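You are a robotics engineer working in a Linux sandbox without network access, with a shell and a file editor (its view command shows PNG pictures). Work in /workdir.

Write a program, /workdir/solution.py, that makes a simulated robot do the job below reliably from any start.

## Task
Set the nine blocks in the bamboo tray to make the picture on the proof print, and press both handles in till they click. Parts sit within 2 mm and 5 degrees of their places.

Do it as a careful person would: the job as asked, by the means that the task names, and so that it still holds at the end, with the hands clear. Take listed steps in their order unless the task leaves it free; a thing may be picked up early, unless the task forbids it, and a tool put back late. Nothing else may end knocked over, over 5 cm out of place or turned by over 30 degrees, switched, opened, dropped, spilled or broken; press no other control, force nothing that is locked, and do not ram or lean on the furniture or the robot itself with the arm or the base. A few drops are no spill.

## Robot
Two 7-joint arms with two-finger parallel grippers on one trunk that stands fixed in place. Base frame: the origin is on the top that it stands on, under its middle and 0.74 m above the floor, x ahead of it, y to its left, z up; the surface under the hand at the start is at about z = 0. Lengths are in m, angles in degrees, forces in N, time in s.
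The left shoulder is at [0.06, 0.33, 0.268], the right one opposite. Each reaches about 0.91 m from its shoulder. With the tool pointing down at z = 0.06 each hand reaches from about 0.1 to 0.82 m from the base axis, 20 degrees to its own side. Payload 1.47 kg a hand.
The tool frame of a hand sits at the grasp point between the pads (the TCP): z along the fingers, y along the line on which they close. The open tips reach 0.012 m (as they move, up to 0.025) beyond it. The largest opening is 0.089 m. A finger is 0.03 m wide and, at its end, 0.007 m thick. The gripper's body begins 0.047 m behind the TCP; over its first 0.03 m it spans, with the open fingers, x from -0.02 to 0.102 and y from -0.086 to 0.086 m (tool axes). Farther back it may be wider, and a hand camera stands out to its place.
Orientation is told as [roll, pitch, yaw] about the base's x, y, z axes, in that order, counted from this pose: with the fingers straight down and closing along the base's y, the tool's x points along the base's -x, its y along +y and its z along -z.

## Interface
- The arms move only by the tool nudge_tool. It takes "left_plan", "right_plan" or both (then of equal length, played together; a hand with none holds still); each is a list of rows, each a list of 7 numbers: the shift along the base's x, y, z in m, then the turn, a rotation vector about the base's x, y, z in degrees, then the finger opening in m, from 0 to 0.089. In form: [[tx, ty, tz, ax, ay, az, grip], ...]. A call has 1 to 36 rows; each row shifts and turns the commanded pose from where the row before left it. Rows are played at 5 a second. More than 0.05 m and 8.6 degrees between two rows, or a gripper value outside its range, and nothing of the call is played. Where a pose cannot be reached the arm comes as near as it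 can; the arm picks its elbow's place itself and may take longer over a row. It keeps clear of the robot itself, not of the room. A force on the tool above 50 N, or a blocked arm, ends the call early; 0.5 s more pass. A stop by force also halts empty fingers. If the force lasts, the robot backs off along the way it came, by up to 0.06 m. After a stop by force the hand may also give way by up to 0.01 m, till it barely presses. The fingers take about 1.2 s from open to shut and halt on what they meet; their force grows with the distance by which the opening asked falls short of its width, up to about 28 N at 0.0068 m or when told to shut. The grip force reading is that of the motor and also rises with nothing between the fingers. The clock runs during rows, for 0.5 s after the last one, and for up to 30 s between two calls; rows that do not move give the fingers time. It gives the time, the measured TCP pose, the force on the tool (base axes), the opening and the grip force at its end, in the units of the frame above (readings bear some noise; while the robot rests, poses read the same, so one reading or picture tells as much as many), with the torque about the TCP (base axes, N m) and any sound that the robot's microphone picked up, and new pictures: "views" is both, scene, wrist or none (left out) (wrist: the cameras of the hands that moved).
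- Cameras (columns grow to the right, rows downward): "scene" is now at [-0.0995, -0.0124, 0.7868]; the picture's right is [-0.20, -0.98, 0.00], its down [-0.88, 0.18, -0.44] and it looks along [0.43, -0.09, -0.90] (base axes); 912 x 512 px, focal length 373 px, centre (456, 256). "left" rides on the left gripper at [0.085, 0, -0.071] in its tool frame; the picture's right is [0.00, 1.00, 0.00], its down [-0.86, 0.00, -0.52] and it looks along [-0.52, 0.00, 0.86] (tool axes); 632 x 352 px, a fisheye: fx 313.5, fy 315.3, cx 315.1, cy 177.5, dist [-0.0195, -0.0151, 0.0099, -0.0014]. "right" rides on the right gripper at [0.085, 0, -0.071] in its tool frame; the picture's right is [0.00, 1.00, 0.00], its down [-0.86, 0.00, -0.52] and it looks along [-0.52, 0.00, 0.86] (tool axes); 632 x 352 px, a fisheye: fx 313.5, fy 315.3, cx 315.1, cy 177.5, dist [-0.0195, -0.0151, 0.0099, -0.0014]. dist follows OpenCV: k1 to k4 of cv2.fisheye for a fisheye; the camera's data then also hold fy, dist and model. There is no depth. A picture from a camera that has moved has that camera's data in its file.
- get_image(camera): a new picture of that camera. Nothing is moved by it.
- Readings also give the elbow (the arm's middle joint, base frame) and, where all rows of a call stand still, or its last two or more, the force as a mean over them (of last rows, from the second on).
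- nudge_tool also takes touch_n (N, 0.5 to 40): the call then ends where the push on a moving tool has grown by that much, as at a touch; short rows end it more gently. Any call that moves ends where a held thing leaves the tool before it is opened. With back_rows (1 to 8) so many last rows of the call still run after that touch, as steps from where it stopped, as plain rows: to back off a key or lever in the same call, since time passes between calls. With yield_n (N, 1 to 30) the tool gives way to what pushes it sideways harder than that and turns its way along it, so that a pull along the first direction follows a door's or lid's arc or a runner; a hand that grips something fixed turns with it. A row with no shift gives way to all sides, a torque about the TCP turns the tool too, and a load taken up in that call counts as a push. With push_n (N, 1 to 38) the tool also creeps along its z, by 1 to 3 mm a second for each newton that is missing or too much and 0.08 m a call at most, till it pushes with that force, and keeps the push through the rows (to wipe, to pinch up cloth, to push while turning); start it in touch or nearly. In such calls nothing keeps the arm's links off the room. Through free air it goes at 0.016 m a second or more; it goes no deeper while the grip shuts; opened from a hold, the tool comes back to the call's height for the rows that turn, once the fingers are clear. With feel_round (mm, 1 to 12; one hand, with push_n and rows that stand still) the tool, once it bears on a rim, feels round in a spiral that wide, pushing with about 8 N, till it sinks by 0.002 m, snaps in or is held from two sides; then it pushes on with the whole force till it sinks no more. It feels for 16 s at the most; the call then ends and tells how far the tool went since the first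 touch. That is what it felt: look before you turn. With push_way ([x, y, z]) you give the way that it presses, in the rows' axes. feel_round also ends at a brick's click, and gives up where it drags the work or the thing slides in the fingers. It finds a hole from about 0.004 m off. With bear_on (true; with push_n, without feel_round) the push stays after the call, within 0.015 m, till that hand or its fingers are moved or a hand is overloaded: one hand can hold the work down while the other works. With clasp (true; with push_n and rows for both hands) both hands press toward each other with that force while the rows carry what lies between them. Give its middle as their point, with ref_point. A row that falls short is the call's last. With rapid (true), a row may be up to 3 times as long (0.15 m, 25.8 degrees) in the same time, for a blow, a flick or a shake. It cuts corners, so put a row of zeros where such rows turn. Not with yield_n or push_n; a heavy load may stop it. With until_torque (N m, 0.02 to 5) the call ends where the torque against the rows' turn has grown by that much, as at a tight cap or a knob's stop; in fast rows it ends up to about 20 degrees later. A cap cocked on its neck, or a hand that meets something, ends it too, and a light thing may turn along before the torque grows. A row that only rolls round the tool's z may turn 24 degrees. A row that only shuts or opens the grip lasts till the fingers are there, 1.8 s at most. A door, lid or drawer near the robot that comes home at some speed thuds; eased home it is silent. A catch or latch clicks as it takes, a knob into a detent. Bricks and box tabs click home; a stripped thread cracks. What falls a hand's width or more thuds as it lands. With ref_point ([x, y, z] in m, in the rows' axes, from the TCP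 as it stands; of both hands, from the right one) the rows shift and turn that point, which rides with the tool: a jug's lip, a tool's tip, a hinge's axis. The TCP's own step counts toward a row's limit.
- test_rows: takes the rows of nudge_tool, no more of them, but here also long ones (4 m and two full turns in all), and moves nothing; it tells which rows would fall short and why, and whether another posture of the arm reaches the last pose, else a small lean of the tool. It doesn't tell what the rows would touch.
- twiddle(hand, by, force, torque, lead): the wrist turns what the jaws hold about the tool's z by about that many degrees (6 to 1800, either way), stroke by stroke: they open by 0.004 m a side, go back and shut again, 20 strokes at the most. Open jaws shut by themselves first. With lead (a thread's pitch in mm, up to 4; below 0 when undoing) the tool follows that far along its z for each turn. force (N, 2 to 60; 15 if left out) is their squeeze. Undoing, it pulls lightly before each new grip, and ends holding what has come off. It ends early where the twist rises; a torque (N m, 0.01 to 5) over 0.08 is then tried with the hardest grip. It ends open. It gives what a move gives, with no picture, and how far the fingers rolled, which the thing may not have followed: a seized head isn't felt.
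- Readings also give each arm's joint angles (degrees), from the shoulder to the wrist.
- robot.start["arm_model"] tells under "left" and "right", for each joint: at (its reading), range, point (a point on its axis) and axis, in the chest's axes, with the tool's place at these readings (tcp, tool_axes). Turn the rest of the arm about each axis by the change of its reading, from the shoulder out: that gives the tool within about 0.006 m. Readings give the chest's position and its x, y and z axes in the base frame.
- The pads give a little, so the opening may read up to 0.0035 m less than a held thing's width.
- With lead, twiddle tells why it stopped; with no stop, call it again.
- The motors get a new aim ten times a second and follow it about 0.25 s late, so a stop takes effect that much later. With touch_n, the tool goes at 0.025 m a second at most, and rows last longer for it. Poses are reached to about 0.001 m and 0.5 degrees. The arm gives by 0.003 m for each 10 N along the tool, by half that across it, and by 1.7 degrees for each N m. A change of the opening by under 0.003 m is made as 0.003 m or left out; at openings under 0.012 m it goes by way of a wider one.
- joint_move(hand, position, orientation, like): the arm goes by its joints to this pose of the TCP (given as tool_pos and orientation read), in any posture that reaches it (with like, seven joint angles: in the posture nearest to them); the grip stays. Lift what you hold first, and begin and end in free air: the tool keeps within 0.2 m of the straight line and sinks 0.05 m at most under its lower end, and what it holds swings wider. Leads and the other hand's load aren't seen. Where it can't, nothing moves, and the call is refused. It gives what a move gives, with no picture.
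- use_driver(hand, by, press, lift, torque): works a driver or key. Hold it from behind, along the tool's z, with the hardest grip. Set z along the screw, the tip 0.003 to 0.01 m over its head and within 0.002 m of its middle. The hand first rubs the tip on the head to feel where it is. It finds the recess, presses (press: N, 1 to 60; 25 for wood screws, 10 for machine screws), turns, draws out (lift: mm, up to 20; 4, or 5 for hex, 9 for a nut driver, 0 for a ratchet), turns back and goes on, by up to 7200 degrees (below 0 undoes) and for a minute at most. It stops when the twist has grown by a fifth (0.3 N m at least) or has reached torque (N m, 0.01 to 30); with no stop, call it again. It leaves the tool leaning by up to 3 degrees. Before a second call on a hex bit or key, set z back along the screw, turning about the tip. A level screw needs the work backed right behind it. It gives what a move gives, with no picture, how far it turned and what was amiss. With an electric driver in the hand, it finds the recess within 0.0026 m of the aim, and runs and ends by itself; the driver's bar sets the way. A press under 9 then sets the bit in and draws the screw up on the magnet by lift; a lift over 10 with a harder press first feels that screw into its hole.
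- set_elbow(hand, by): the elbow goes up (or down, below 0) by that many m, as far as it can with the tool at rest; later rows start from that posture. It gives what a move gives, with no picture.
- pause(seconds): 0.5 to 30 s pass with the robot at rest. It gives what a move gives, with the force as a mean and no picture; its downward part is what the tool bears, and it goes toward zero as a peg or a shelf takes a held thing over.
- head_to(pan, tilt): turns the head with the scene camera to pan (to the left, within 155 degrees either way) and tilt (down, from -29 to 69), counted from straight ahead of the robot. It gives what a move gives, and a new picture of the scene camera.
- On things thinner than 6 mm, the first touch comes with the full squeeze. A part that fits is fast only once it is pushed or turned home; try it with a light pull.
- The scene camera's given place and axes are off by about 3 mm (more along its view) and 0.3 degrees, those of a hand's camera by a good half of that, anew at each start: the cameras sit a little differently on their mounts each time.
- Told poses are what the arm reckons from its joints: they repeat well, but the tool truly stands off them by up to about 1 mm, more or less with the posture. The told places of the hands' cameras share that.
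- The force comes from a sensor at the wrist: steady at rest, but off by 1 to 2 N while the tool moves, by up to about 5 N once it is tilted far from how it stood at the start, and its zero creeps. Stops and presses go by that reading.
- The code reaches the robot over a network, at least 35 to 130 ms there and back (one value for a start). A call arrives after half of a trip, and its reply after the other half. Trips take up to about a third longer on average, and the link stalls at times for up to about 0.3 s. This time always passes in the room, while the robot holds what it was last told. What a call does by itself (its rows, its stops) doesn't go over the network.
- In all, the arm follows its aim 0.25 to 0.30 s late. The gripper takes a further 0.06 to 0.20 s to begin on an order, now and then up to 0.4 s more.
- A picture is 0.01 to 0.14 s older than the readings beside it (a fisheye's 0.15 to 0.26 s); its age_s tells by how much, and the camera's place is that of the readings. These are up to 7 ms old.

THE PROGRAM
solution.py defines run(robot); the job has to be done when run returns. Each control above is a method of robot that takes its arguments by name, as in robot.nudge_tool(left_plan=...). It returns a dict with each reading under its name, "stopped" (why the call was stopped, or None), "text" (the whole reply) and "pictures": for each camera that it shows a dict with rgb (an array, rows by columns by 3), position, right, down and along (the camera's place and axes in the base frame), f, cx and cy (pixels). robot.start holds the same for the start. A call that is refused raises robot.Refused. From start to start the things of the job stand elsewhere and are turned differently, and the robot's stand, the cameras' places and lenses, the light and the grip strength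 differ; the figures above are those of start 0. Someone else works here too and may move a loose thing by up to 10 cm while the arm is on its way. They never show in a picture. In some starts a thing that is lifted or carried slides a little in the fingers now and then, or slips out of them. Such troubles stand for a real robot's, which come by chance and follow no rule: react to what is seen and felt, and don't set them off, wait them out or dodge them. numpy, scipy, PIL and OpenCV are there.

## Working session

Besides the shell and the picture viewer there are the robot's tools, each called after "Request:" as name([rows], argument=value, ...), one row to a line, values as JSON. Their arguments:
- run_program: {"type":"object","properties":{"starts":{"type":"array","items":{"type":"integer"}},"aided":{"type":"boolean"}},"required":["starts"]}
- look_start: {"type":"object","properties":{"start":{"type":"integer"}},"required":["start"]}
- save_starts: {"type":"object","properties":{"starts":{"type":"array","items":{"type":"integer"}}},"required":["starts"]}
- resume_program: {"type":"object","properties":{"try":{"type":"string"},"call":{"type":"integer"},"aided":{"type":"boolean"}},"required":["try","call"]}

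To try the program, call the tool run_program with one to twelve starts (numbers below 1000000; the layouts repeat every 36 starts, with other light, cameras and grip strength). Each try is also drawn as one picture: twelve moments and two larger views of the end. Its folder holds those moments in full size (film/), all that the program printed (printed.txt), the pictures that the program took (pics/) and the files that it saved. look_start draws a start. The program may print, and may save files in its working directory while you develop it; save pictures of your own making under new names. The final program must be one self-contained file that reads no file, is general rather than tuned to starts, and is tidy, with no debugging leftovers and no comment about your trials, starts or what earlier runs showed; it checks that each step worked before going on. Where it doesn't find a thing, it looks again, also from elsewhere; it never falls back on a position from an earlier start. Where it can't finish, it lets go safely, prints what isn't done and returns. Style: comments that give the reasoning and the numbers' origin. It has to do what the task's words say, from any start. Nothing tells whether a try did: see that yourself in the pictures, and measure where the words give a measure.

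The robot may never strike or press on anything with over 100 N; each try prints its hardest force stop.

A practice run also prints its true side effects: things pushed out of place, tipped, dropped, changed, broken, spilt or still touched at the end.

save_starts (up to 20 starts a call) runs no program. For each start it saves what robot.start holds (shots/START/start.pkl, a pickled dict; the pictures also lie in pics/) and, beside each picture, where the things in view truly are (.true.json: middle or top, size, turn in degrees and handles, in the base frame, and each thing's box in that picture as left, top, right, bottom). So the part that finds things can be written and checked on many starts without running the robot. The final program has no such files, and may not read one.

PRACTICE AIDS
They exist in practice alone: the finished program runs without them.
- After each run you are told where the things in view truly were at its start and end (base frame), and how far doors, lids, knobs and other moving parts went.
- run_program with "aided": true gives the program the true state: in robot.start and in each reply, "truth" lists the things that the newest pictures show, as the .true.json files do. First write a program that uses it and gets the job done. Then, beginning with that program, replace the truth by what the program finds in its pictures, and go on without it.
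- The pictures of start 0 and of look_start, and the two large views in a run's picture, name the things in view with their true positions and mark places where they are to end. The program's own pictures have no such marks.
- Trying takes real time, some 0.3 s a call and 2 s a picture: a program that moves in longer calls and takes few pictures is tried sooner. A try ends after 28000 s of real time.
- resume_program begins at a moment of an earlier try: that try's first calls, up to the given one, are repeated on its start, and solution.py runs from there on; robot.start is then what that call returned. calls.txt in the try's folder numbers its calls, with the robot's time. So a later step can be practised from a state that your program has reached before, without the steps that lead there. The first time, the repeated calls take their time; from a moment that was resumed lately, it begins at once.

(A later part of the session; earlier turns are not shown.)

```bash
cd /workdir; awk '$1>620 && $1<1240' runs/020_start34/log.txt | grep -v CALL | cut -c1-220 | head -150; ls runs/020_start34 | grep -v pkl
```

```text
 621.6   PROUD [ 0.5 -0.1 -0.4  0.5 -0.  -0.2  0.5  0.1 -0.1]
 621.6 == PICK handle 2
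 636.6 view 63 call 438 right eye [ 0.361 -0.59   0.181] 0.5s
 640.0 view 64 call 441 right eye [ 0.36  -0.591  0.129] 0.5s
 640.0   close_on right handle 2 (0.2919 -0.5130 0.0069 y50.7 t90.0) err -0.1 0.0 -0.1 yaw 0.7 tilt 90 cost 20 yaw 135 lean 90 at [ 0.021 -0.015  0.016] open 0.030
 648.7   HANDOVER from right
 662.0 view 65 call 453 left eye [0.302 0.056 0.23 ] 0.1s
 662.0   TROUBLE the handle 2 is not seen in the fingers
 662.0   SET ASIDE handle 2
 680.7 == PICK handle 1
 689.4 view 66 call 466 right eye [ 0.472 -0.506  0.181] 0.5s
 692.6 view 67 call 469 right eye [ 0.469 -0.506  0.14 ] 0.5s
 692.6   close_on right handle 1 (0.4295 -0.4105 0.0180 y31.5 t90.0) err 0.5 0.5 0.0 yaw 80.5 tilt 90 cost 20 yaw 135 lean 90 at [ 0.021 -0.015  0.016] open 0.030
 701.0   HANDOVER from right
 712.5 view 68 call 482 left eye [0.301 0.055 0.232] 0.2s
 712.5   in hand change [ 1.4 -1.1 -1.4  0.   0.1 -0. ] err -0.7 -2.2 -0.6 yaw -0.8 tilt 45 tray (0.2669 -0.1350 0.0261 y-9.1 t0.4)
 712.5   close_on left handle 1 (0.2593 -0.1022 0.1084 y-64.8 t44.8) err -0.7 -2.2 -0.6 yaw -0.8 tilt 45 cost 0 yaw 0 lean 0 at [-0.     0.02   0.033] open 0.030
 724.6   handed; width 0.014 F [ 0.1  0.8 -0.7]
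 728.9   REFUSED 492 left it found no way there; from [-28.9, -46.9, 89.1, 127.7, 68.0, 65.8, -31.3] like [-34. -52.  89. 120.  53.  81. -42.]
 728.9   TROUBLE joint_move was refused: it found no way there; nothing moved
 738.2 view 69 call 496 left eye [ 0.144 -0.221  0.211] 0.4s MOVED 10 handle 2(0.3664 0.0497 0.0177 y-2.0 t90.0)err 0.4 6.7 -0.3 yaw -7.0 tilt 90
 746.0   touch z 0.0792 off [-0.9 -0.5 -0.4 -0.3 -0.1  0. ] F [ 0.   0.5 -0.4] True
 751.0 view 70 call 505 right eye [ 0.287 -0.14   0.198] 0.2s
 752.4 view 71 call 507 left eye [ 0.14  -0.221  0.149] 0.3s
 752.4   TROUBLE the handle 1 is not seen in the fingers
 752.4   SET ASIDE handle 1
 772.5 == PICK handle 1
 780.5 view 72 call 519 left eye [0.285 0.095 0.18 ] 2.5s LOST handle 1 MOVED 7 handle 2(0.3666 0.0424 0.0177 y-1.7 t90.1)err 0.6 -0.6 -0.3 yaw -12.7 tilt 90
 786.2 view 73 call 522 left eye [0.313 0.135 0.297] 5.2s LOST handle 2
 794.8 view 74 call 525 left eye [0.266 0.076 0.297] 4.9s
 803.4 view 75 call 528 left eye [0.356 0.059 0.298] 5.3s
 812.1 view 76 call 531 left eye [0.403 0.155 0.297] 5.3s
 820.8 view 77 call 534 left eye [0.322 0.329 0.297] 5.2s
 830.4 view 78 call 537 left eye [0.261 0.023 0.297] 5.1s
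 844.5 view 79 call 542 right eye [ 0.514 -0.314  0.298] 5.4s
 853.7 view 80 call 545 right eye [0.183 0.101 0.298] 5.0s
 866.3 view 81 call 550 left eye [0.308 0.372 0.297] 4.6s
 877.1 view 82 call 554 right eye [ 0.07  -0.056  0.298] 5.1s
 886.3 view 83 call 557 right eye [ 0.21  -0.259  0.298] 5.2s
 899.0 view 84 call 562 left eye [-0.142  0.105  0.297] 4.6s
 908.4 view 85 call 566 left eye [0.05  0.5   0.297] 0.2s
 914.4 view 86 call 570 right eye [ 0.059 -0.149  0.298] 0.2s
 918.0 view 87 call 573 right eye [ 0.348 -0.399  0.297] 0.2s
 921.4 view 88 call 576 right eye [ 0.173 -0.408  0.297] 0.3s
 921.4   TROUBLE the handle 1 is nowhere to be seen
 925.6 view 89 call 579 right eye [ 0.315 -0.054  0.298] 5.2s
 933.6 view 90 call 582 right eye [ 0.293 -0.037  0.298] 5.4s
 942.9 view 91 call 585 right eye [ 0.263 -0.139  0.298] 5.6s
 953.6 view 92 call 589 right eye [0.39  0.07  0.298] 5.4s
 967.6 view 93 call 594 left eye [0.324 0.329 0.297] 5.5s
 977.3 view 94 call 597 left eye [0.258 0.034 0.297] 2.8s found handle 2(0.3666 0.0424 0.0177 y-1.7 t90.1)err 0.6 -0.6 -0.3 yaw -12.7 tilt 90
 988.1 view 95 call 602 right eye [ 0.484 -0.305  0.299] 2.8s
 996.8 view 96 call 606 left eye [0.191 0.172 0.296] 0.3s
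1001.6 view 97 call 609 left eye [0.365 0.261 0.297] 0.3s
1008.3 view 98 call 614 right eye [ 0.166 -0.097  0.298] 0.3s
1011.8 view 99 call 617 right eye [ 0.296 -0.216  0.297] 1.4s
1021.1 view 100 call 622 left eye [-0.135  0.244  0.297] 2.5s
1028.5 view 101 call 626 left eye [0.058 0.514 0.297] 0.3s
1034.4 view 102 call 630 right eye [-0.085 -0.061  0.298] 2.4s
1042.7 view 103 call 634 right eye [ 0.5   -0.348  0.298] 2.2s
1049.8 view 104 call 637 right eye [ 0.261 -0.531  0.299] 0.5s
1049.8 == PICK handle 2
1058.1 view 105 call 640 right eye [ 0.36  -0.072  0.298] 5.5s
1067.4 view 106 call 643 right eye [ 0.347 -0.07   0.298] 4.9s
1075.8 view 107 call 646 right eye [ 0.298 -0.16   0.298] 5.6s
1085.2 view 108 call 649 right eye [0.389 0.097 0.299] 5.2s
1098.5 view 109 call 654 left eye [0.343 0.324 0.297] 4.4s
1106.6 view 110 call 657 left eye [0.231 0.077 0.297] 4.6s
1119.9 view 111 call 663 right eye [ 0.54  -0.313  0.298] 4.9s
1132.6 view 112 call 669 left eye [0.19  0.174 0.297] 0.3s
1137.5 view 113 call 672 left eye [0.346 0.275 0.297] 2.5s found handle 2(0.3668 0.0431 0.0181 y-1.7 t89.9)err 0.8 0.1 0.1 yaw -12.7 tilt 90
1137.5   DRAG handle 2 (0.3668 0.0431 0.0181 y-1.7 t89.9) err 0.8 0.1 0.1 yaw -12.7 tilt 90
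1137.5   TROUBLE no finger can get at the handle 2
1137.5 == PICK handle 2
1161.6 view 114 call 675 left eye [0.316 0.143 0.297] 4.7s
1170.0 view 115 call 678 left eye [0.384 0.153 0.297] 5.0s
1178.7 view 116 call 681 left eye [0.357 0.058 0.297] 4.9s
1187.0 view 117 call 684 left eye [0.395 0.139 0.297] 4.8s
1195.2 view 118 call 687 left eye [0.315 0.108 0.297] 0.6s
1199.3 view 119 call 690 left eye [0.258 0.03  0.297] 5.1s
1212.8 view 120 call 696 right eye [ 0.561 -0.307  0.298] 4.8s
1225.7 view 121 call 702 left eye [0.17  0.084 0.297] 0.4s
1229.8 view 122 call 705 left eye [0.316 0.318 0.297] 2.5s found handle 2(0.3665 0.0434 0.0179 y-1.7 t90.0)err 0.5 0.4 -0.1 yaw -12.7 tilt 90
1229.8   DRAG handle 2 (0.3665 0.0434 0.0179 y-1.7 t90.0) err 0.5 0.4 -0.1 yaw -12.7 tilt 90
1229.8   TROUBLE no finger can get at the handle 2
1229.8 == PICK handle 2
calls.txt
film
film.png
log.txt
pics
printed.txt
solution.py
```

```bash
cd /workdir; cat sv.py rp.py dev.py; python3 sv.py 020_start34 2 1 63 64 65 68 70 71
```

```text
from vt import *
# sv.py run cols scale k...
mont([showv(sys.argv[1],int(k),float(sys.argv[3])) for k in sys.argv[4:]],'tmp/a.jpg',int(sys.argv[2]))
from vt import *
exec(compile(open('/workdir/src/p4_scene.py').read(),'p4','exec'))
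def scene_at(run,k,prev=True):
    """A Scene with the state before view k (poses from view k-1, seats and loads from k)."""
    v,x=lv(run,k); p=pickle.load(open(f'/workdir/runs/{run}/v{max(k-1,0):03d}.pkl','rb')) if prev else x
    s=Scene.__new__(Scene); s.print,s.tray,s.board=Print(),make_tray(),make_board(); s.handles=[Handle(1),Handle(2)]; s.back=Back()
    s.tiles=get_tiles(run)
    names=dict(zip(['print','tray','board']+COL+['handle 1','handle 2','back'],s.things))
    for n,t in names.items():
        if n in x['things']:
            t.pose,t.missing,t.in_hand,t.seat=x['things'][n]
            if t.in_hand is None and t.seat is None and n in p['things'] and p['things'][n][0] is not None and p['things'][n][2] is None: t.pose,t.missing=p['things'][n][:2]
    s.tray.cargo=[b for t in s.things if t.seat is not None for b in t.solids(.0015,t.seat).boxes]
    return s,v,x,names
_T={}
def get_tiles(run):
    if run not in _T:
        for k in range(2,12):
            v,x=lv(run,k+1)
            if 'pink' in x['things']: break
        v,x=lv(run,k); _T[run]=(v,x['things']['print'][0])
    return {(i//3,i%3):b for i,b in enumerate(tiles_from(*_T[run]))}
def tr(x,name):
    return [t for t in x['truth'] or [] if t['name']==name]
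exec(compile(open('/workdir/src/p5_task.py').read(),'p5','exec'))
def job_at(run,k,prev=False):
    """A Job with the state after view k; arms at their start postures unless given."""
    s,v,x,N=scene_at(run,k,prev); d,A=arms(int(run.split('start')[1]))
    J=Job.__new__(Job); vars(J).update(vars(s)); J.arms=J.left,J.right=A['left'],A['right']
    J.walls,J.setbacks,J.chance=Solids(),[],np.random.default_rng(0); J.views={a:v for a in J.arms}
    return J,v,x,N
def ps(T): return '(%.4f %.4f %.4f y%.1f t%.1f)' % (*T[:3, 3], np.degrees(np.arctan2(T[1, 0], T[0, 0])), tilt(T[:3, 2]))

# ======================= development hooks (not part of the final program) =======================
import pickle, time, sys
np.set_printoptions(precision=3, suppress=True, linewidth=220)
LOG = open('log.txt', 'w')
COL = 'blue white yellow green red orange teal purple pink'.split()
S = {}
def log(*a):
    print('%6.1f' % S.get('t', 0), *a, file=LOG, flush=True)
def dd(A, B): return np.round(difference(A, B) * [1e3, 1e3, 1e3, 57.3, 57.3, 57.3], 1)
def short(t):
    n = t.name
    return COL[(int(n[13]) - 1) * 3 + int(n[-1]) - 1] if n.startswith('block in') else 'back' if 'face' in n else n
def yw(T): return np.degrees(np.arctan2(-T[0, 1], T[1, 1]))
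def ps(T): return '(%.4f %.4f %.4f y%.1f t%.1f)' % (*T[:3, 3], yw(T), tilt(T[:3, 2]))
def truth_err(t, T):
    tr = S.get('truth') or []
    key = {'print': None, 'tray': 'bamboo tray', 'board': None}.get(t.name, 'tray handle' if 'handle' in t.name else short(t) + ' picture block')
    c = [x for x in tr if x['name'] == key or short(t) == 'back' and 'block' in x['name']]
    if not c: return ''
    x = min(c, key=lambda x: np.linalg.norm(x['centre'] - T[:3, 3]))
    e = (T[:3, 3] - x['centre'] - (.008 * Z if t.name == 'tray' else 0)) * 1e3
    return 'err %.1f %.1f %.1f yaw %.1f tilt %.0f' % (*e, (yw(T) - x['yaw'] + 90) % 180 - 90, x['tilt'])
class Spy:
    def __init__(self, robot): self.r = robot; self.start = robot.start; self.Refused = robot.Refused
    def __getattr__(self, control):
        def f(**a):
            S['n'] = S.get('n', 0) + 1
            try: r = getattr(self.r, control)(**a)
            except self.Refused as e:
                if control == 'joint_move':
                    h = a['hand'] + '_joint angles'; S.setdefault('jm', []).append((a['hand'], S['last'][h], a['like'], None, str(e), 0))
                    log('  REFUSED', S['n'], a['hand'], str(e)[:22], 'from', S['last'][h], 'like', np.round(a['like']))
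                else: log('  REFUSED', S['n'], control, e)
                raise
            if r.get('truth'): S['truth'] = r['truth']
            if control == 'get_image': return r
            if control == 'joint_move':
                h = a['hand'] + '_joint angles'; dq = np.abs(np.subtract(r[h], a['like'])).max()
                S.setdefault('jm', []).append((a['hand'], S['last'][h] if 'last' in S else None, a['like'], r[h], r['stopped'], r['time'] - S.get('t', 0)))
                pickle.dump(S['jm'], open('jm.pkl', 'wb'))
                if dq > 20 and not r['stopped']: log('  POSTURE', S['n'], a['hand'], 'from', S['last'][h], 'like', np.round(a['like']), 'got', r[h], '%.1fs' % (r['time'] - S['t']))
            S['t'] = r['time']; S['last'] = r
            extra = [l for l in r['text'].split('\n') if 'heard' in l or 'short' in l]
            if (r['stopped'] and 'as much as was asked' not in str(r['stopped'])) or extra:
                log('  CALL', S['n'], control, extra, str(r['stopped'])[:110], r['left_tool_pos'], r['right_tool_pos'])
            return r
        return f
_take = Scene.take_in
def take_in(self, arm, picture):
    k = S['k'] = S.get('k', -1) + 1
    before = {t: (t.pose, t.missing) for t in self.things}; t0 = time.process_time()
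    v = _take(self, arm, picture); v.k = k
    ch = []
    for t in self.things:
        p, m = before.get(t, (None, True))
        if t.missing and not m: ch.append('LOST ' + short(t))
        elif not t.missing and t.in_hand is None and t.seat is None and (m or p is None or apart(p, t.pose)[0] > .006):
            ch.append(('found ' if m else 'MOVED %.0f ' % (1e3 * apart(p, t.pose)[0])) + short(t) + ps(t.pose) + truth_err(t, t.pose))
    log('view', k, 'call', S.get('n', 0), arm.side, 'eye', v.eye, '%.1fs' % (time.process_time() - t0), *ch)
    pickle.dump(dict(pic={a: (cv2.imencode('.png', b)[1] if a == 'rgb' else b) for a, b in picture.items()}, gains=self.gains[arm], offset=self.offsets[arm], side=arm.side, tool=arm.tool, width=arm.width,
                     blocked=(v.blocked.boxes, v.blocked.balls), truth=S.get('truth'),
                     things={short(t): (t.pose, t.missing, t.in_hand, t.seat) for t in self.things}), open('v%03d.pkl' % k, 'wb'))
    return v
Scene.take_in = take_in
_init = Trouble.__init__
def tinit(self, *a):
    Exception.__init__(self, *a); log('  TROUBLE', *a); S.setdefault('tr', []).append(str(a[0]))
Trouble.__init__ = tinit; Slip.__init__ = tinit
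def wrap(name, before=None, after=None):
    f = getattr(Job, name)
    def g(self, *a, **k):
        if before: before(self, *a)
        r = f(self, *a, **k)
        if after: after(self, r, *a)
        return r
    setattr(Job, name, g)
def gs(g): return 'cost %.0f yaw %.0f lean %.0f at %s open %.3f' % (g.cost, np.degrees(np.arctan2(g.at[1, 1], g.at[0, 1])), tilt(-g.at[:3, 2]), g.at[:3, 3], g.opening)
wrap('pick', before=lambda s, p: log('== PICK', short(p)))
wrap('close_on', before=lambda s, a, p, g: log('  close_on', a.side, short(p), ps(p.pose), truth_err(p, p.pose), gs(g)), after=lambda s, r, a, p, g: abs(a.width - p.width) > .0008 and log('  held width', a.width))
wrap('touch_down', after=lambda s, r, a, T, b: log('  touch z %.4f' % a.tool[2, 3], 'off', dd(T, a.tool), 'F', a.force, S['last']['stopped'] is not None))
def _lb(s, a, *v): S['ih'] = a.load.in_hand
wrap('fit_load', before=_lb, after=lambda s, r, a, *v: log('  in hand change', dd(S['ih'], a.load.in_hand), truth_err(a.load, a.load.pose), 'tray', ps(s.tray.pose)))
wrap('report', before=lambda s, a, p, off, h: log('  OFF', np.round(off * [1e3, 1e3, 1e3, 57.3, 57.3, 57.3], 2)) if a else log('  PROUD', np.round(1e3 * np.array(list(h.values())), 1)))
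wrap('drag_free', before=lambda s, p: log('  DRAG', short(p), ps(p.pose), truth_err(p, p.pose)), after=lambda s, r, p: log('  dragged to', ps(p.pose)))
wrap('note_seat', before=lambda s, p, seat: log('  SEAT' if seat is not None else '  UNSEAT', short(p), truth_err(p, s.tray.pose @ seat) if seat is not None else ''))
wrap('drops_in', after=lambda s, r, a, seat: log('  drops in', r))
wrap('inspect', before=lambda s: log('== INSPECT'))
wrap('hold_tray', after=lambda s, r, a, seat: log('  HOLD jut %.0f' % (1e3 * (abs((inv(s.board.pose) @ s.tray.pose @ seat)[1, 3]) - BOARD[1])), a.side, ps(a.tool), a.force))
wrap('hand_over', before=lambda s, a: log('  HANDOVER from', a.side), after=lambda s, r, a: log('  handed; width', r.width, 'F', r.force))
wrap('set_aside', before=lambda s, a: log('  SET ASIDE', short(a.load)))
wrap('press_home', before=lambda s, a, p, q: log('  PRESS', ps(p.pose), truth_err(p, p.pose)))
```

```bash
cd /workdir; cat src/p2_vision.py | head -420
```

```text
# ------------------------------------------------------------------------------------------
# Pictures
# ------------------------------------------------------------------------------------------
CELL = .002                  # m a pixel in the top views that are searched
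WOOD = np.array([.21, -.30])             # the table's log(red / green) and log(blue / green)
BRIGHTER = np.ones(3) / np.sqrt(3)
FAR = .0016                  # m a pixel: the parts can't be told beyond that,
SHARP = .0012                # and one that doesn't show within this is not there


def chroma(rgb):
    """log(red / green) and log(blue / green): shade drops out. The 8 calms the noise of dark pixels."""
    return np.log((rgb[..., ::2] + 8) / (rgb[..., 1:2] + 8))


def ramp(value, low, high):
    return np.clip((value - low) / (high - low), 0, 1).astype(np.float32)


def vividness(rgb):
    """0 for the colours of board, walls, table and tray, which lie on one line of chroma from
    bluish grey to bamboo; 1 for paint that is well off that line."""
    return ramp(np.linalg.norm(off_line(chroma(rgb), (-.08, .12), (.28, -.52)), axis=-1), .09, .22)


def off_line(points, a, b):
    way = np.subtract(b, a)
    return points - a - np.clip((points - a) @ way / (way @ way), 0, 1)[..., None] * way


def brownness(rgb):
    """1 for the handles' red brown, which lies a little to the red side of that line."""
    red, blue = chroma(rgb).transpose(2, 0, 1)
    off = red + .7 * blue
    return ramp(off, .03, .11) * ramp(off, .40, .30) * ramp(red, .05, .12)


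def blurred(image, sigma):
    return cv2.GaussianBlur(image, (0, 0), sigma)


def white_balance(rgb):
    """Gains that give the table, the commonest colour near WOOD, its usual colour."""
    rgb = blurred(np.float32(rgb), 1)[::3, ::3]
    colours, wood = chroma(rgb[rgb[..., 1] > 50]), WOOD
    for radius in (.15, .1, .06, .04, .04):
        near = colours[np.linalg.norm(colours - wood, axis=1) < radius]
        wood = np.median(near, 0) if len(near) else wood
    return np.exp(np.insert(WOOD - wood, 1, 0))


class View:
    """A picture from a hand's fisheye camera, with the parts of the robot that block its sight."""

    def __init__(self, picture, gains=(1, 1, 1), offset=(0, 0, 0), blocked=Solids()):
        self.rgb = blurred(picture['rgb'] * np.float32(gains), .6)
        axes = np.transpose([picture[name] for name in ('right', 'down', 'along')])
        self.pose = pose(picture['position'], axes) @ pose(offset)
        self.blocked = blocked
        self.focal = np.float32([picture['f'], picture['fy']])
        self.centre = np.float32([picture['cx'], picture['cy']]) - .5     # OpenCV counts from a pixel's middle
        self.bend = np.float32([*picture['dist'][::-1], 1])

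    @property
    def eye(self):
        return self.pose[:3, 3]

    def changed(self, **attributes):
        view = copy.copy(self)
        vars(view).update(attributes)
        return view

    def handles_alone(self):
        """This view with red brown black and all else white; shadows don't show in it. The
        nearer it is, the more of the grain can be blurred away."""
        calm = blurred(self.rgb, np.clip(.21 / self.eye[2], .7, 1.4))
        return self.changed(rgb=np.dstack([255 * (1 - blurred(brownness(calm), .8))] * 3))

    def project(self, points):
        c = np.float32((points - self.eye) @ self.pose[:3, :3])
        radius = np.hypot(c[..., 0], c[..., 1]) + np.float32(1e-9)
        angle = np.arctan2(radius, c[..., 2])
        stretch = angle * np.polyval(self.bend, np.minimum(angle, 1.5) ** 2) / radius
        return self.centre + self.focal * stretch[..., None] * c[..., :2]

    def frames(self, points):
        """Which points lie in the picture, whose corners outside the image circle are black."""
        uv, size = self.project(points), np.array(self.rgb.shape[1::-1])
        return ((uv > 3) & (uv < size - 4)).all(-1) & (
            np.linalg.norm(uv - self.centre, axis=-1) < size[0] / 2 - 6)

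    def sees(self, points, others=Solids()):
        return self.frames(points) & ~(self.blocked + others).hide(self.eye, points)

    def sample(self, points, image=None):
        """The image's values at points (rows, columns, 3)."""
        return cv2.remap(self.rgb if image is None else image, self.project(points), None, cv2.INTER_LINEAR)

    def pixel(self, points):
        """The size of a pixel, in m, at the distance of the points."""
        return np.linalg.norm(points - self.eye, axis=-1) / self.focal[0]

    def blur(self, point):
        """The length of a pixel on a level face at that point."""
        return self.pixel(point) / max(unit(self.eye - point)[2], .1)

    def at_height(self, point, z):
        """The point at height z that is seen in line with the given one."""
        return self.eye + (point - self.eye) * (z - self.eye[2]) / (point[2] - self.eye[2])


class TopView:
    """A view redrawn on a level plane: rows run along y, columns along x."""

    def __init__(self, view, z, others):
        reach = np.clip(2.2 * view.eye[2], .35, .5)         # beyond that the view is too slanted
        steps = np.arange(-reach, reach, CELL)
        self.points = np.dstack([*np.meshgrid(view.eye[0] + steps, view.eye[1] + steps),
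                                 np.full((len(steps),) * 2, z)])
        coarse = self.points[2::4, 2::4]
        seen = view.sees(coarse.reshape(-1, 3), others).reshape(coarse.shape[:2])
        seen &= np.linalg.norm(coarse[..., :2] - view.eye[:2], axis=-1) < reach
        seen = cv2.resize(np.uint8(seen), (len(steps),) * 2, interpolation=cv2.INTER_NEAREST)
        x, y, w, h = cv2.boundingRect(seen) if seen.any() else (0, 0, 8, 8)
        self.points, self.seen = self.points[y:y + h, x:x + w], seen[y:y + h, x:x + w]
        self.rgb = view.sample(self.points, blurred(view.rgb, .4 * CELL * view.focal[0] / view.eye[2]))

    def relative_light(self):
        """Brightness as a share of what is usual within some 6 cm."""
        light = self.rgb.mean(-1)
        light = np.where(self.seen, light, np.median(light[self.seen > 0]) if self.seen.any() else 1)
        return light / (cv2.medianBlur(np.uint8(np.clip(light, 1, 255)), 61))

    def edge_field(self):
        """Edges as vectors of twice their angle, so that their sign doesn't matter. Their
        length levels off for steps over a tenth, which wood grain doesn't reach."""
        gy, gx = np.gradient(np.log(self.rgb + 8), axis=(0, 1))
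        field = np.dstack([(gx ** 2 - gy ** 2).sum(-1), (2 * gx * gy).sum(-1)])
        return blurred(field / ((gx ** 2 + gy ** 2).sum(-1, keepdims=True) + .06 ** 2), 1.2)

    def peaks(self, feature, stencil, yaws, count, spacing):
        """The level poses at which a stencil matches a feature image best, with their scores.
        stencil(yaw) gives a square image."""
        feature = np.float32(np.atleast_3d(feature) * cv2.erode(self.seen, np.ones((3, 3)))[..., None])
        rim = [len(stencil(0)) // 2] * 4
        feature = cv2.copyMakeBorder(feature, *rim, cv2.BORDER_CONSTANT)
        scores = np.array([cv2.matchTemplate(feature, np.float32(stencil(yaw)), cv2.TM_CCORR) for yaw in yaws])
        best, which = scores.max(0), scores.argmax(0)
        found = []
        for _ in range(count):
            _, score, _, (column, row) = cv2.minMaxLoc(best)
            found.append((score, flat(*self.points[row, column], yaws[which[row, column]])))
            cv2.circle(best, (column, row), int(spacing / CELL), 0, -1)
        return found


def stencil_points(reach, yaw):
    """The cells of a square stencil, in the frame of a thing that is turned by yaw."""
    steps = np.arange(-int(reach / CELL), int(reach / CELL) + 1) * CELL
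    return apply(turn(Z, -yaw), np.dstack([*np.meshgrid(steps, steps), np.zeros((len(steps),) * 2)]))


def contrast_stencil(inside, around):
    return inside / inside.sum() - around / around.sum()


# ------------------------------------------------------------------------------------------
# Things, and how their edges are fitted to pictures
# ------------------------------------------------------------------------------------------
def marks(points, facing, across, step=(0, 0, 0), beyond=(0, 0, 0)):
    """Points on edges, as (n, 5, 3): the point; the normal of its face; the way across the edge
    within that face; the colour step that way (zero if not known); and the normal of the face
    beyond, where the edge is a box's."""
    return np.stack(np.broadcast_arrays(points, facing, across, step, beyond), 1).astype(float)


def along_edge(middle, way, half, spacing):
    """Points along an edge, short of its ends, where other edges would disturb them."""
    half -= min(.003, half / 3)
    return middle + np.linspace(-half, half, int(2 * half / spacing) + 2)[:, None] * way


def box_marks(middle, half, spacing, step=(0, 0, 0)):
    found = []
    for facing, across in itertools.product(np.vstack([np.eye(3), -np.eye(3)]), repeat=2):
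        way = np.cross(facing, across)
        if way.any():
            points = along_edge(middle + (facing + across) * half, way, np.abs(way) @ half, spacing)
            found.append(marks(points, facing, across, step, across))
    return np.vstack(found)


def hole_marks(x):
    outward = np.array([apply(turn(Z, angle), X) for angle in range(0, 360, 30)])
    return np.vstack([marks(middle + HOLE_R * outward, Z, outward, BRIGHTER)
                      for middle in lattice((-x, x), (-HOLE_Y, HOLE_Y), [0])])


class Thing:
    """boxes and marks are in the thing's own frame; pose is None until it is found."""
    rounding = 0.
    heart = np.zeros(3)      # the middle of its bulk
    sure = .6                # the quality of a check from which on it counts as seen

    def __init__(self, name, boxes, edge_marks):
        self.name, self.boxes, self.marks = name, boxes, edge_marks
        self.pose = self.seen_in = self.in_hand = None
        self.seat = None             # its pose in the tray's frame, once it sits there
        self.missing = True          # not yet found, or not where it was last seen
        self.blur = np.inf           # that of the view which the pose is from
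        self.outline = dots(np.vstack([
            apply(at, lattice(*(np.linspace(-h, h, min(int(h / .005), 10) + 2) for h in half))) for at, half in boxes]))

    def solids(self, grown=0., T=None):
        return Solids(moved_boxes(self.pose if T is None else T,
                                  [(at, half + grown) for at, half in self.boxes]))

    def settled(self, T, view, supports, most):
        """One picture gives distance less well than direction: so slide the thing along the
        line of sight, by that much at most, to the lowest place that its supports allow."""
        poses = np.array([pose(view.at_height(T[:3, 3], z), T[:3, :3])
                          for z in T[2, 3] + np.arange(-most, most, .0005)])
        lowest = np.argmax(supports.headroom(apply(poses, self.outline[:, :3])) > -.0003)
        return poses[lowest] if lowest else T

    def showing(self, T, eye):
        """The marks that face the eye. Where a box shows the face beyond as a mere sliver,
        its two edges can't be told apart, and only the outer one is kept."""
        to_eye = unit(apply(inv(T), eye) - self.marks[:, 0])
        facing, beyond = (self.marks[:, 1] * to_eye).sum(1), (self.marks[:, 4] * to_eye).sum(1)
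        outline = beyond < 0
        return np.where(outline, facing > 0, np.where(beyond > 0, np.minimum(facing, beyond) > .25, facing > .15))

    def sightlines(self, T, view, chosen):
        """The marks' points and the directions across them as the view sees them."""
        points, facing, across = apply(T, chosen[:, 0]), *(chosen[:, k] @ T[:3, :3].T for k in (1, 2))
        way = np.cross(facing, across)
        side = unit(np.cross(points - view.eye, way))
        side *= np.sign((side * across).sum(1, keepdims=True))
        return points + self.rounding * side, side, way

    def visible(self, T, view, others):
        chosen = self.marks[self.showing(T, view.eye)]
        points, side, _ = self.sightlines(T, view, chosen)
        beside = 2 * side * view.pixel(points)[:, None]
        return chosen[view.sees(points + beside, others) & view.sees(points - beside, others)], len(chosen)

    def edge_offsets(self, T, view, chosen, reach):
        """How many pixels off each mark the picture's edge lies, and how strong it is (its
        step per pixel as a share of the brightness). Near edges are favoured."""
        points, side, way = self.sightlines(T, view, chosen)
        pixel = view.pixel(points)[:, None, None]
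        steps = np.arange(-reach - 2, reach + 3)
        across = points[:, None] + pixel * steps[:, None] * side[:, None]
        colours = sum(view.sample(across + k * pixel * way[:, None]) for k in (-1.5, 0, 1.5))
        change = (colours[:, 2:] - colours[:, :-2]) / 2 / (colours.mean((1, 2), keepdims=True) + 60)
        step = chosen[:, None, 3]
        strength = np.where(step.any(-1), (change * step).sum(-1), np.linalg.norm(change, axis=-1))
        before, here, after = strength[:, :-2], strength[:, 1:-1], strength[:, 2:]
        crest = (here >= before) & (here > after) & (here > 0)
        best = np.argmax(crest * np.sqrt(np.abs(here)) * np.exp(-(steps[2:-2] / reach) ** 2), 1)
        before, here, after, crest = (a[np.arange(len(best)), best] for a in (before, here, after, crest))
        offset = best - reach + (after - before) / (2 * np.maximum(2 * here - before - after, 1e-9))
        return np.where(crest, offset, 0), crest * here, points, side / pixel[:, 0]

    def fit(self, T, views, others, spread, reach=.005, axes=np.eye(3)):
        """Move T until the marks lie on the pictures' edges. spread is how far T may be off,
        along (m) and about (degrees) the axes. Returns the pose, the share of the visible marks
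        that found their edge, and the share of the marks that are visible."""
        start = T
        prior = np.kron(np.eye(2), axes).T / np.r_[spread[:3], np.radians(spread[3:])][:, None]
        for k, share in enumerate((1, 1, .7, .5, .35, .25, 0, 0, 0)):
            if k % 3 == 0:
                chosen = [self.visible(T, view, others) for view in views]
                count = sum(len(found) for found, _ in chosen)
                if count < 12:
                    return start, 0., 0.
            rows, offsets, weights, scales = [], [], [], []
            for view, (found, _) in zip(views, chosen):
                if len(found):
                    pixels = int(np.clip(share * reach / np.median(view.pixel(apply(T, found[:, 0]))), 2, 16))
                    offset, strength, points, side = self.edge_offsets(T, view, found, pixels)
                    rows.append(np.c_[side, np.cross(points - T[:3, 3], side)])
                    offsets.append(offset)
                    weights.append(ramp(strength, .02, .08))
                    scales.append(np.full(len(found), .3 * pixels))
            J, offset, weight, scale = (np.concatenate(a) for a in (rows, offsets, weights, scales))
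            x = np.zeros(6)
            for _ in range(3):
                w = weight / (1 + ((offset - J @ x) / scale) ** 2) ** 2 / (1 + scale ** 2)
                x = np.linalg.solve((J.T * w) @ J + prior.T @ prior,
                                    (J.T * w) @ offset + prior.T @ prior @ difference(T, start))
            T = varied(T, x)
        found = ramp(weight, 0, .5) * np.exp(-((offset - J @ x) / 1.2) ** 2)
        return T, found.mean(), count / sum(facing for _, facing in chosen)

    def fit_held(self, T, views, others, tool, reach=.005):
        """Between the pads it can slide, and swing about the line on which they close."""
        return self.fit(T, views, others, (.005, .002, .002, .3, 5, .5), reach, tool[:3, :3])[:2]


def mount_error(view, tool):
    """How far a camera sits off its told place, in its own axes. The open fingers show it:
    they are at a known place, and their outline is black on anything else."""
    edges = [((-.0141, .0444, -.006), Z, .016, -Y, -X), ((0, .0444, .0111), X, .012, -Y, Z),
             ((.0146, .0522, .003), Z, .007, X, Y), ((.0146, .0530, -.017), Z, .009, X, Y)]
    one = np.vstack([marks(along_edge(np.array(middle), way, half, .001), facing, across, BRIGHTER)
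                     for middle, way, half, facing, across in edges])
    mirror = np.array([[1, -1, 1]] * 3 + [[1, 1, 1]] * 2)
    fingers = Thing('fingers', finger_boxes(.089), np.vstack([one, one * mirror]))
    outline = view.changed(rgb=np.minimum(view.rgb.max(-1, keepdims=True), 110).repeat(3, -1))
    T, support, _ = fingers.fit(tool, [outline], Solids(), (.003, .003, .003, .01, .01, .01), .006)
    return (tool - T)[:3, 3] @ view.pose[:3, :3] * (support > .6)


class Plate(Thing):
    """The tray or the board: it lies about level, and is known by its outline and holes."""

    def __init__(self, name, boxes, edge_marks, height, lookalikes, blue):
        super().__init__(name, boxes, edge_marks)
        self.height, self.lookalikes, self.blue = height, lookalikes, blue
        self.cargo = []              # the boxes of what sits in it, in its own frame

    def showing(self, T, eye):
        return super().showing(T, eye) & ~Solids(self.cargo).hide(apply(inv(T), eye), self.marks[:, 0])

    def stencil(self, yaw):
        points, facing, across = (self.marks[:, k] @ turn(Z, yaw)[:3, :3].T for k in range(3))
        rim = int(.16 / CELL)
        cells = np.round(points[:, :2] / CELL).astype(int) + rim
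        upper = ((facing[:, 2] > .5) | (across[:, 2] > .5)) & ((cells >= 0) & (cells <= 2 * rim)).all(1)
        normal = (facing + across)[upper]
        stencil = np.zeros((2 * rim + 1, 2 * rim + 1, 2))
        stencil[cells[upper, 1], cells[upper, 0]] = np.c_[normal[:, 0] ** 2 - normal[:, 1] ** 2,
                                                          2 * normal[:, 0] * normal[:, 1]]
        return stencil

    def guesses(self, view, top):
        """The best matches of its edges, and for the very best the poses that look much alike."""
        found = [pose(view.at_height(T[:3, 3], self.height), T[:3, :3])
                 for _, T in top.peaks(top.edge_field(), self.stencil, range(0, 360, 4), 3, .03)]
        return found + [found[0] @ change for change in self.lookalikes]

    def check(self, T, view, others, supports, reach):
        """Height and tilt are left a little free: they take up the camera's errors, too. A poor
        fit is tried again from round about, as a pocket's upper edge can pass for its lower one."""
        fits = []
        for shift in (0 * X, X, Y, -X, -Y):
            rough = self.fit(T @ pose(.004 * shift), [view], others, (.02, .02, .0005, .3, .3, 5), reach)[0]
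            fits.append(self.fit(rough, [view], others, (.01, .01, .002, 1.2, 1.2, 3), .003))
            if fits[-1][1] > .75 or fits[0][1] < .25:
                break
        T, support, shown = max(fits, key=lambda fit: fit[1])
        at, half = self.boxes[-1]
        points = apply(T @ at, lattice(*[np.linspace(-.9, .9, 15)] * 2, [1]) * half)
        points = points[view.sees(points, others + Solids(moved_boxes(T, self.cargo)))]
        if len(points) < 10 or shown < .1 or abs(T[2, 3] - self.height) > .008:
            return T, 0., shown
        coloured = np.mean(np.abs(chroma(view.sample(points[None]))[..., 1] - self.blue) < .2)
        return T, support * ramp(coloured, .2, .4), shown


def make_tray():
    walls = [marks(along_edge(middle - POCKET * inward + (up - 1) * POCKET_DEPTH / 2 * Z,
                              np.cross(inward, Z), POCKET, .007), inward, up * Z, BRIGHTER)
             for middle in lattice(*[(-PITCH, 0, PITCH)] * 2, [0])
             for inward in (X, Y, -X, -Y) for up in (-1, 1)]
    # Of its outline only the top face's counts: the lower edges can't be told from their shadow.
    rim = [marks(along_edge(TRAY * outward, np.cross(outward, Z), TRAY @ np.abs(np.cross(outward, Z)), .007), Z, outward)
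           for outward in (X, Y, -X, -Y)]
    return Plate('tray', [(pose(-TRAY[2] * Z), TRAY)], np.vstack([*walls, *rim, hole_marks(HOLE_X)]), TRAY_TOP,
                 [pose(PITCH * way) for way in (X, Y, -X, -Y)], -.40)


def make_board():
    parts = [(-HOLDER[2] * Z, HOLDER), (np.array([-HOLDER_AT, 0, BOARD[2] - HOLDER_TOP]), BOARD)]
    return Plate('board', [(pose(middle), half) for middle, half in parts],
                 np.vstack([hole_marks(HOLDER_HOLE_X), *(box_marks(*part, .007) for part in parts)]), HOLDER_TOP,
                 [turn(Z, angle) for angle in (90, 180, 270)], .06)


class Print(Thing):
    """The proof print: nine tiles, with white lines between them and a white margin."""

    def __init__(self):
        lines = [marks(along_edge(at * across, np.cross(across, Z), 1.5 * TILE, .008), Z, across, BRIGHTER)
                 for across in (X, Y, -X, -Y) for at in (-TILE / 2 - .001, TILE / 2 - .001, 1.5 * TILE)]
        # The box takes in the stand, which reaches 0.17 m behind the card's face.
        super().__init__('print', [(pose((0, CARD_ABOVE, -.085)), np.array([CARD, CARD, .085]))], np.vstack(lines))

    def guesses(self, view, top):
        """It stands ahead of the robot and faces it: try those places for paint within a margin."""
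        paint = blurred(vividness(view.rgb), 2) - .5
        inner = lattice(*[np.linspace(-1.35, 1.35, 6) * TILE] * 2, [0])
        margin = np.vstack([along_edge(1.62 * TILE * across, np.cross(across, Z), 1.5 * TILE, .04)
                            for across in (X, Y, -X, -Y)])
        places = lattice(np.arange(.3, .85, .01), np.arange(-.6, .6, .01), [PRINT_HEIGHT])
        found = []
        for yaw in range(-130, -49, 8):
            R = turn(Z, yaw) @ turn(X, PRINT_SLOPE)
            score = sum(sign * view.sample(places[:, None] + apply(R, points), paint).mean(1)
                        for sign, points in ((1, inner), (-1, margin)))
            found.append((score.max(), shifted(R, places[score.argmax()])))
        return [T for _, T in sorted(found, key=lambda entry: -entry[0])[:3]]

    def check(self, T, view, others, supports, reach):
        T, support, shown = self.fit(T, [view], others, (.02, .02, .002, .5, .5, 8), 2 * reach)
        return T, support * ramp(shown, .15, .3), shown


def face_points(count, half):
    """A grid on a square, in rows from its top; the outer 5 % are left out, as the print's
    lines cover them."""
    steps = ((np.arange(count) + .5) / count * 2 - 1) * .95 * half
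    return np.dstack([*np.meshgrid(steps, -steps), np.zeros((count, count))])


def shifts(most, count):
    return np.array([pose(shift) for shift in lattice(*[np.linspace(-most, most, count)] * 2, [0])])
```

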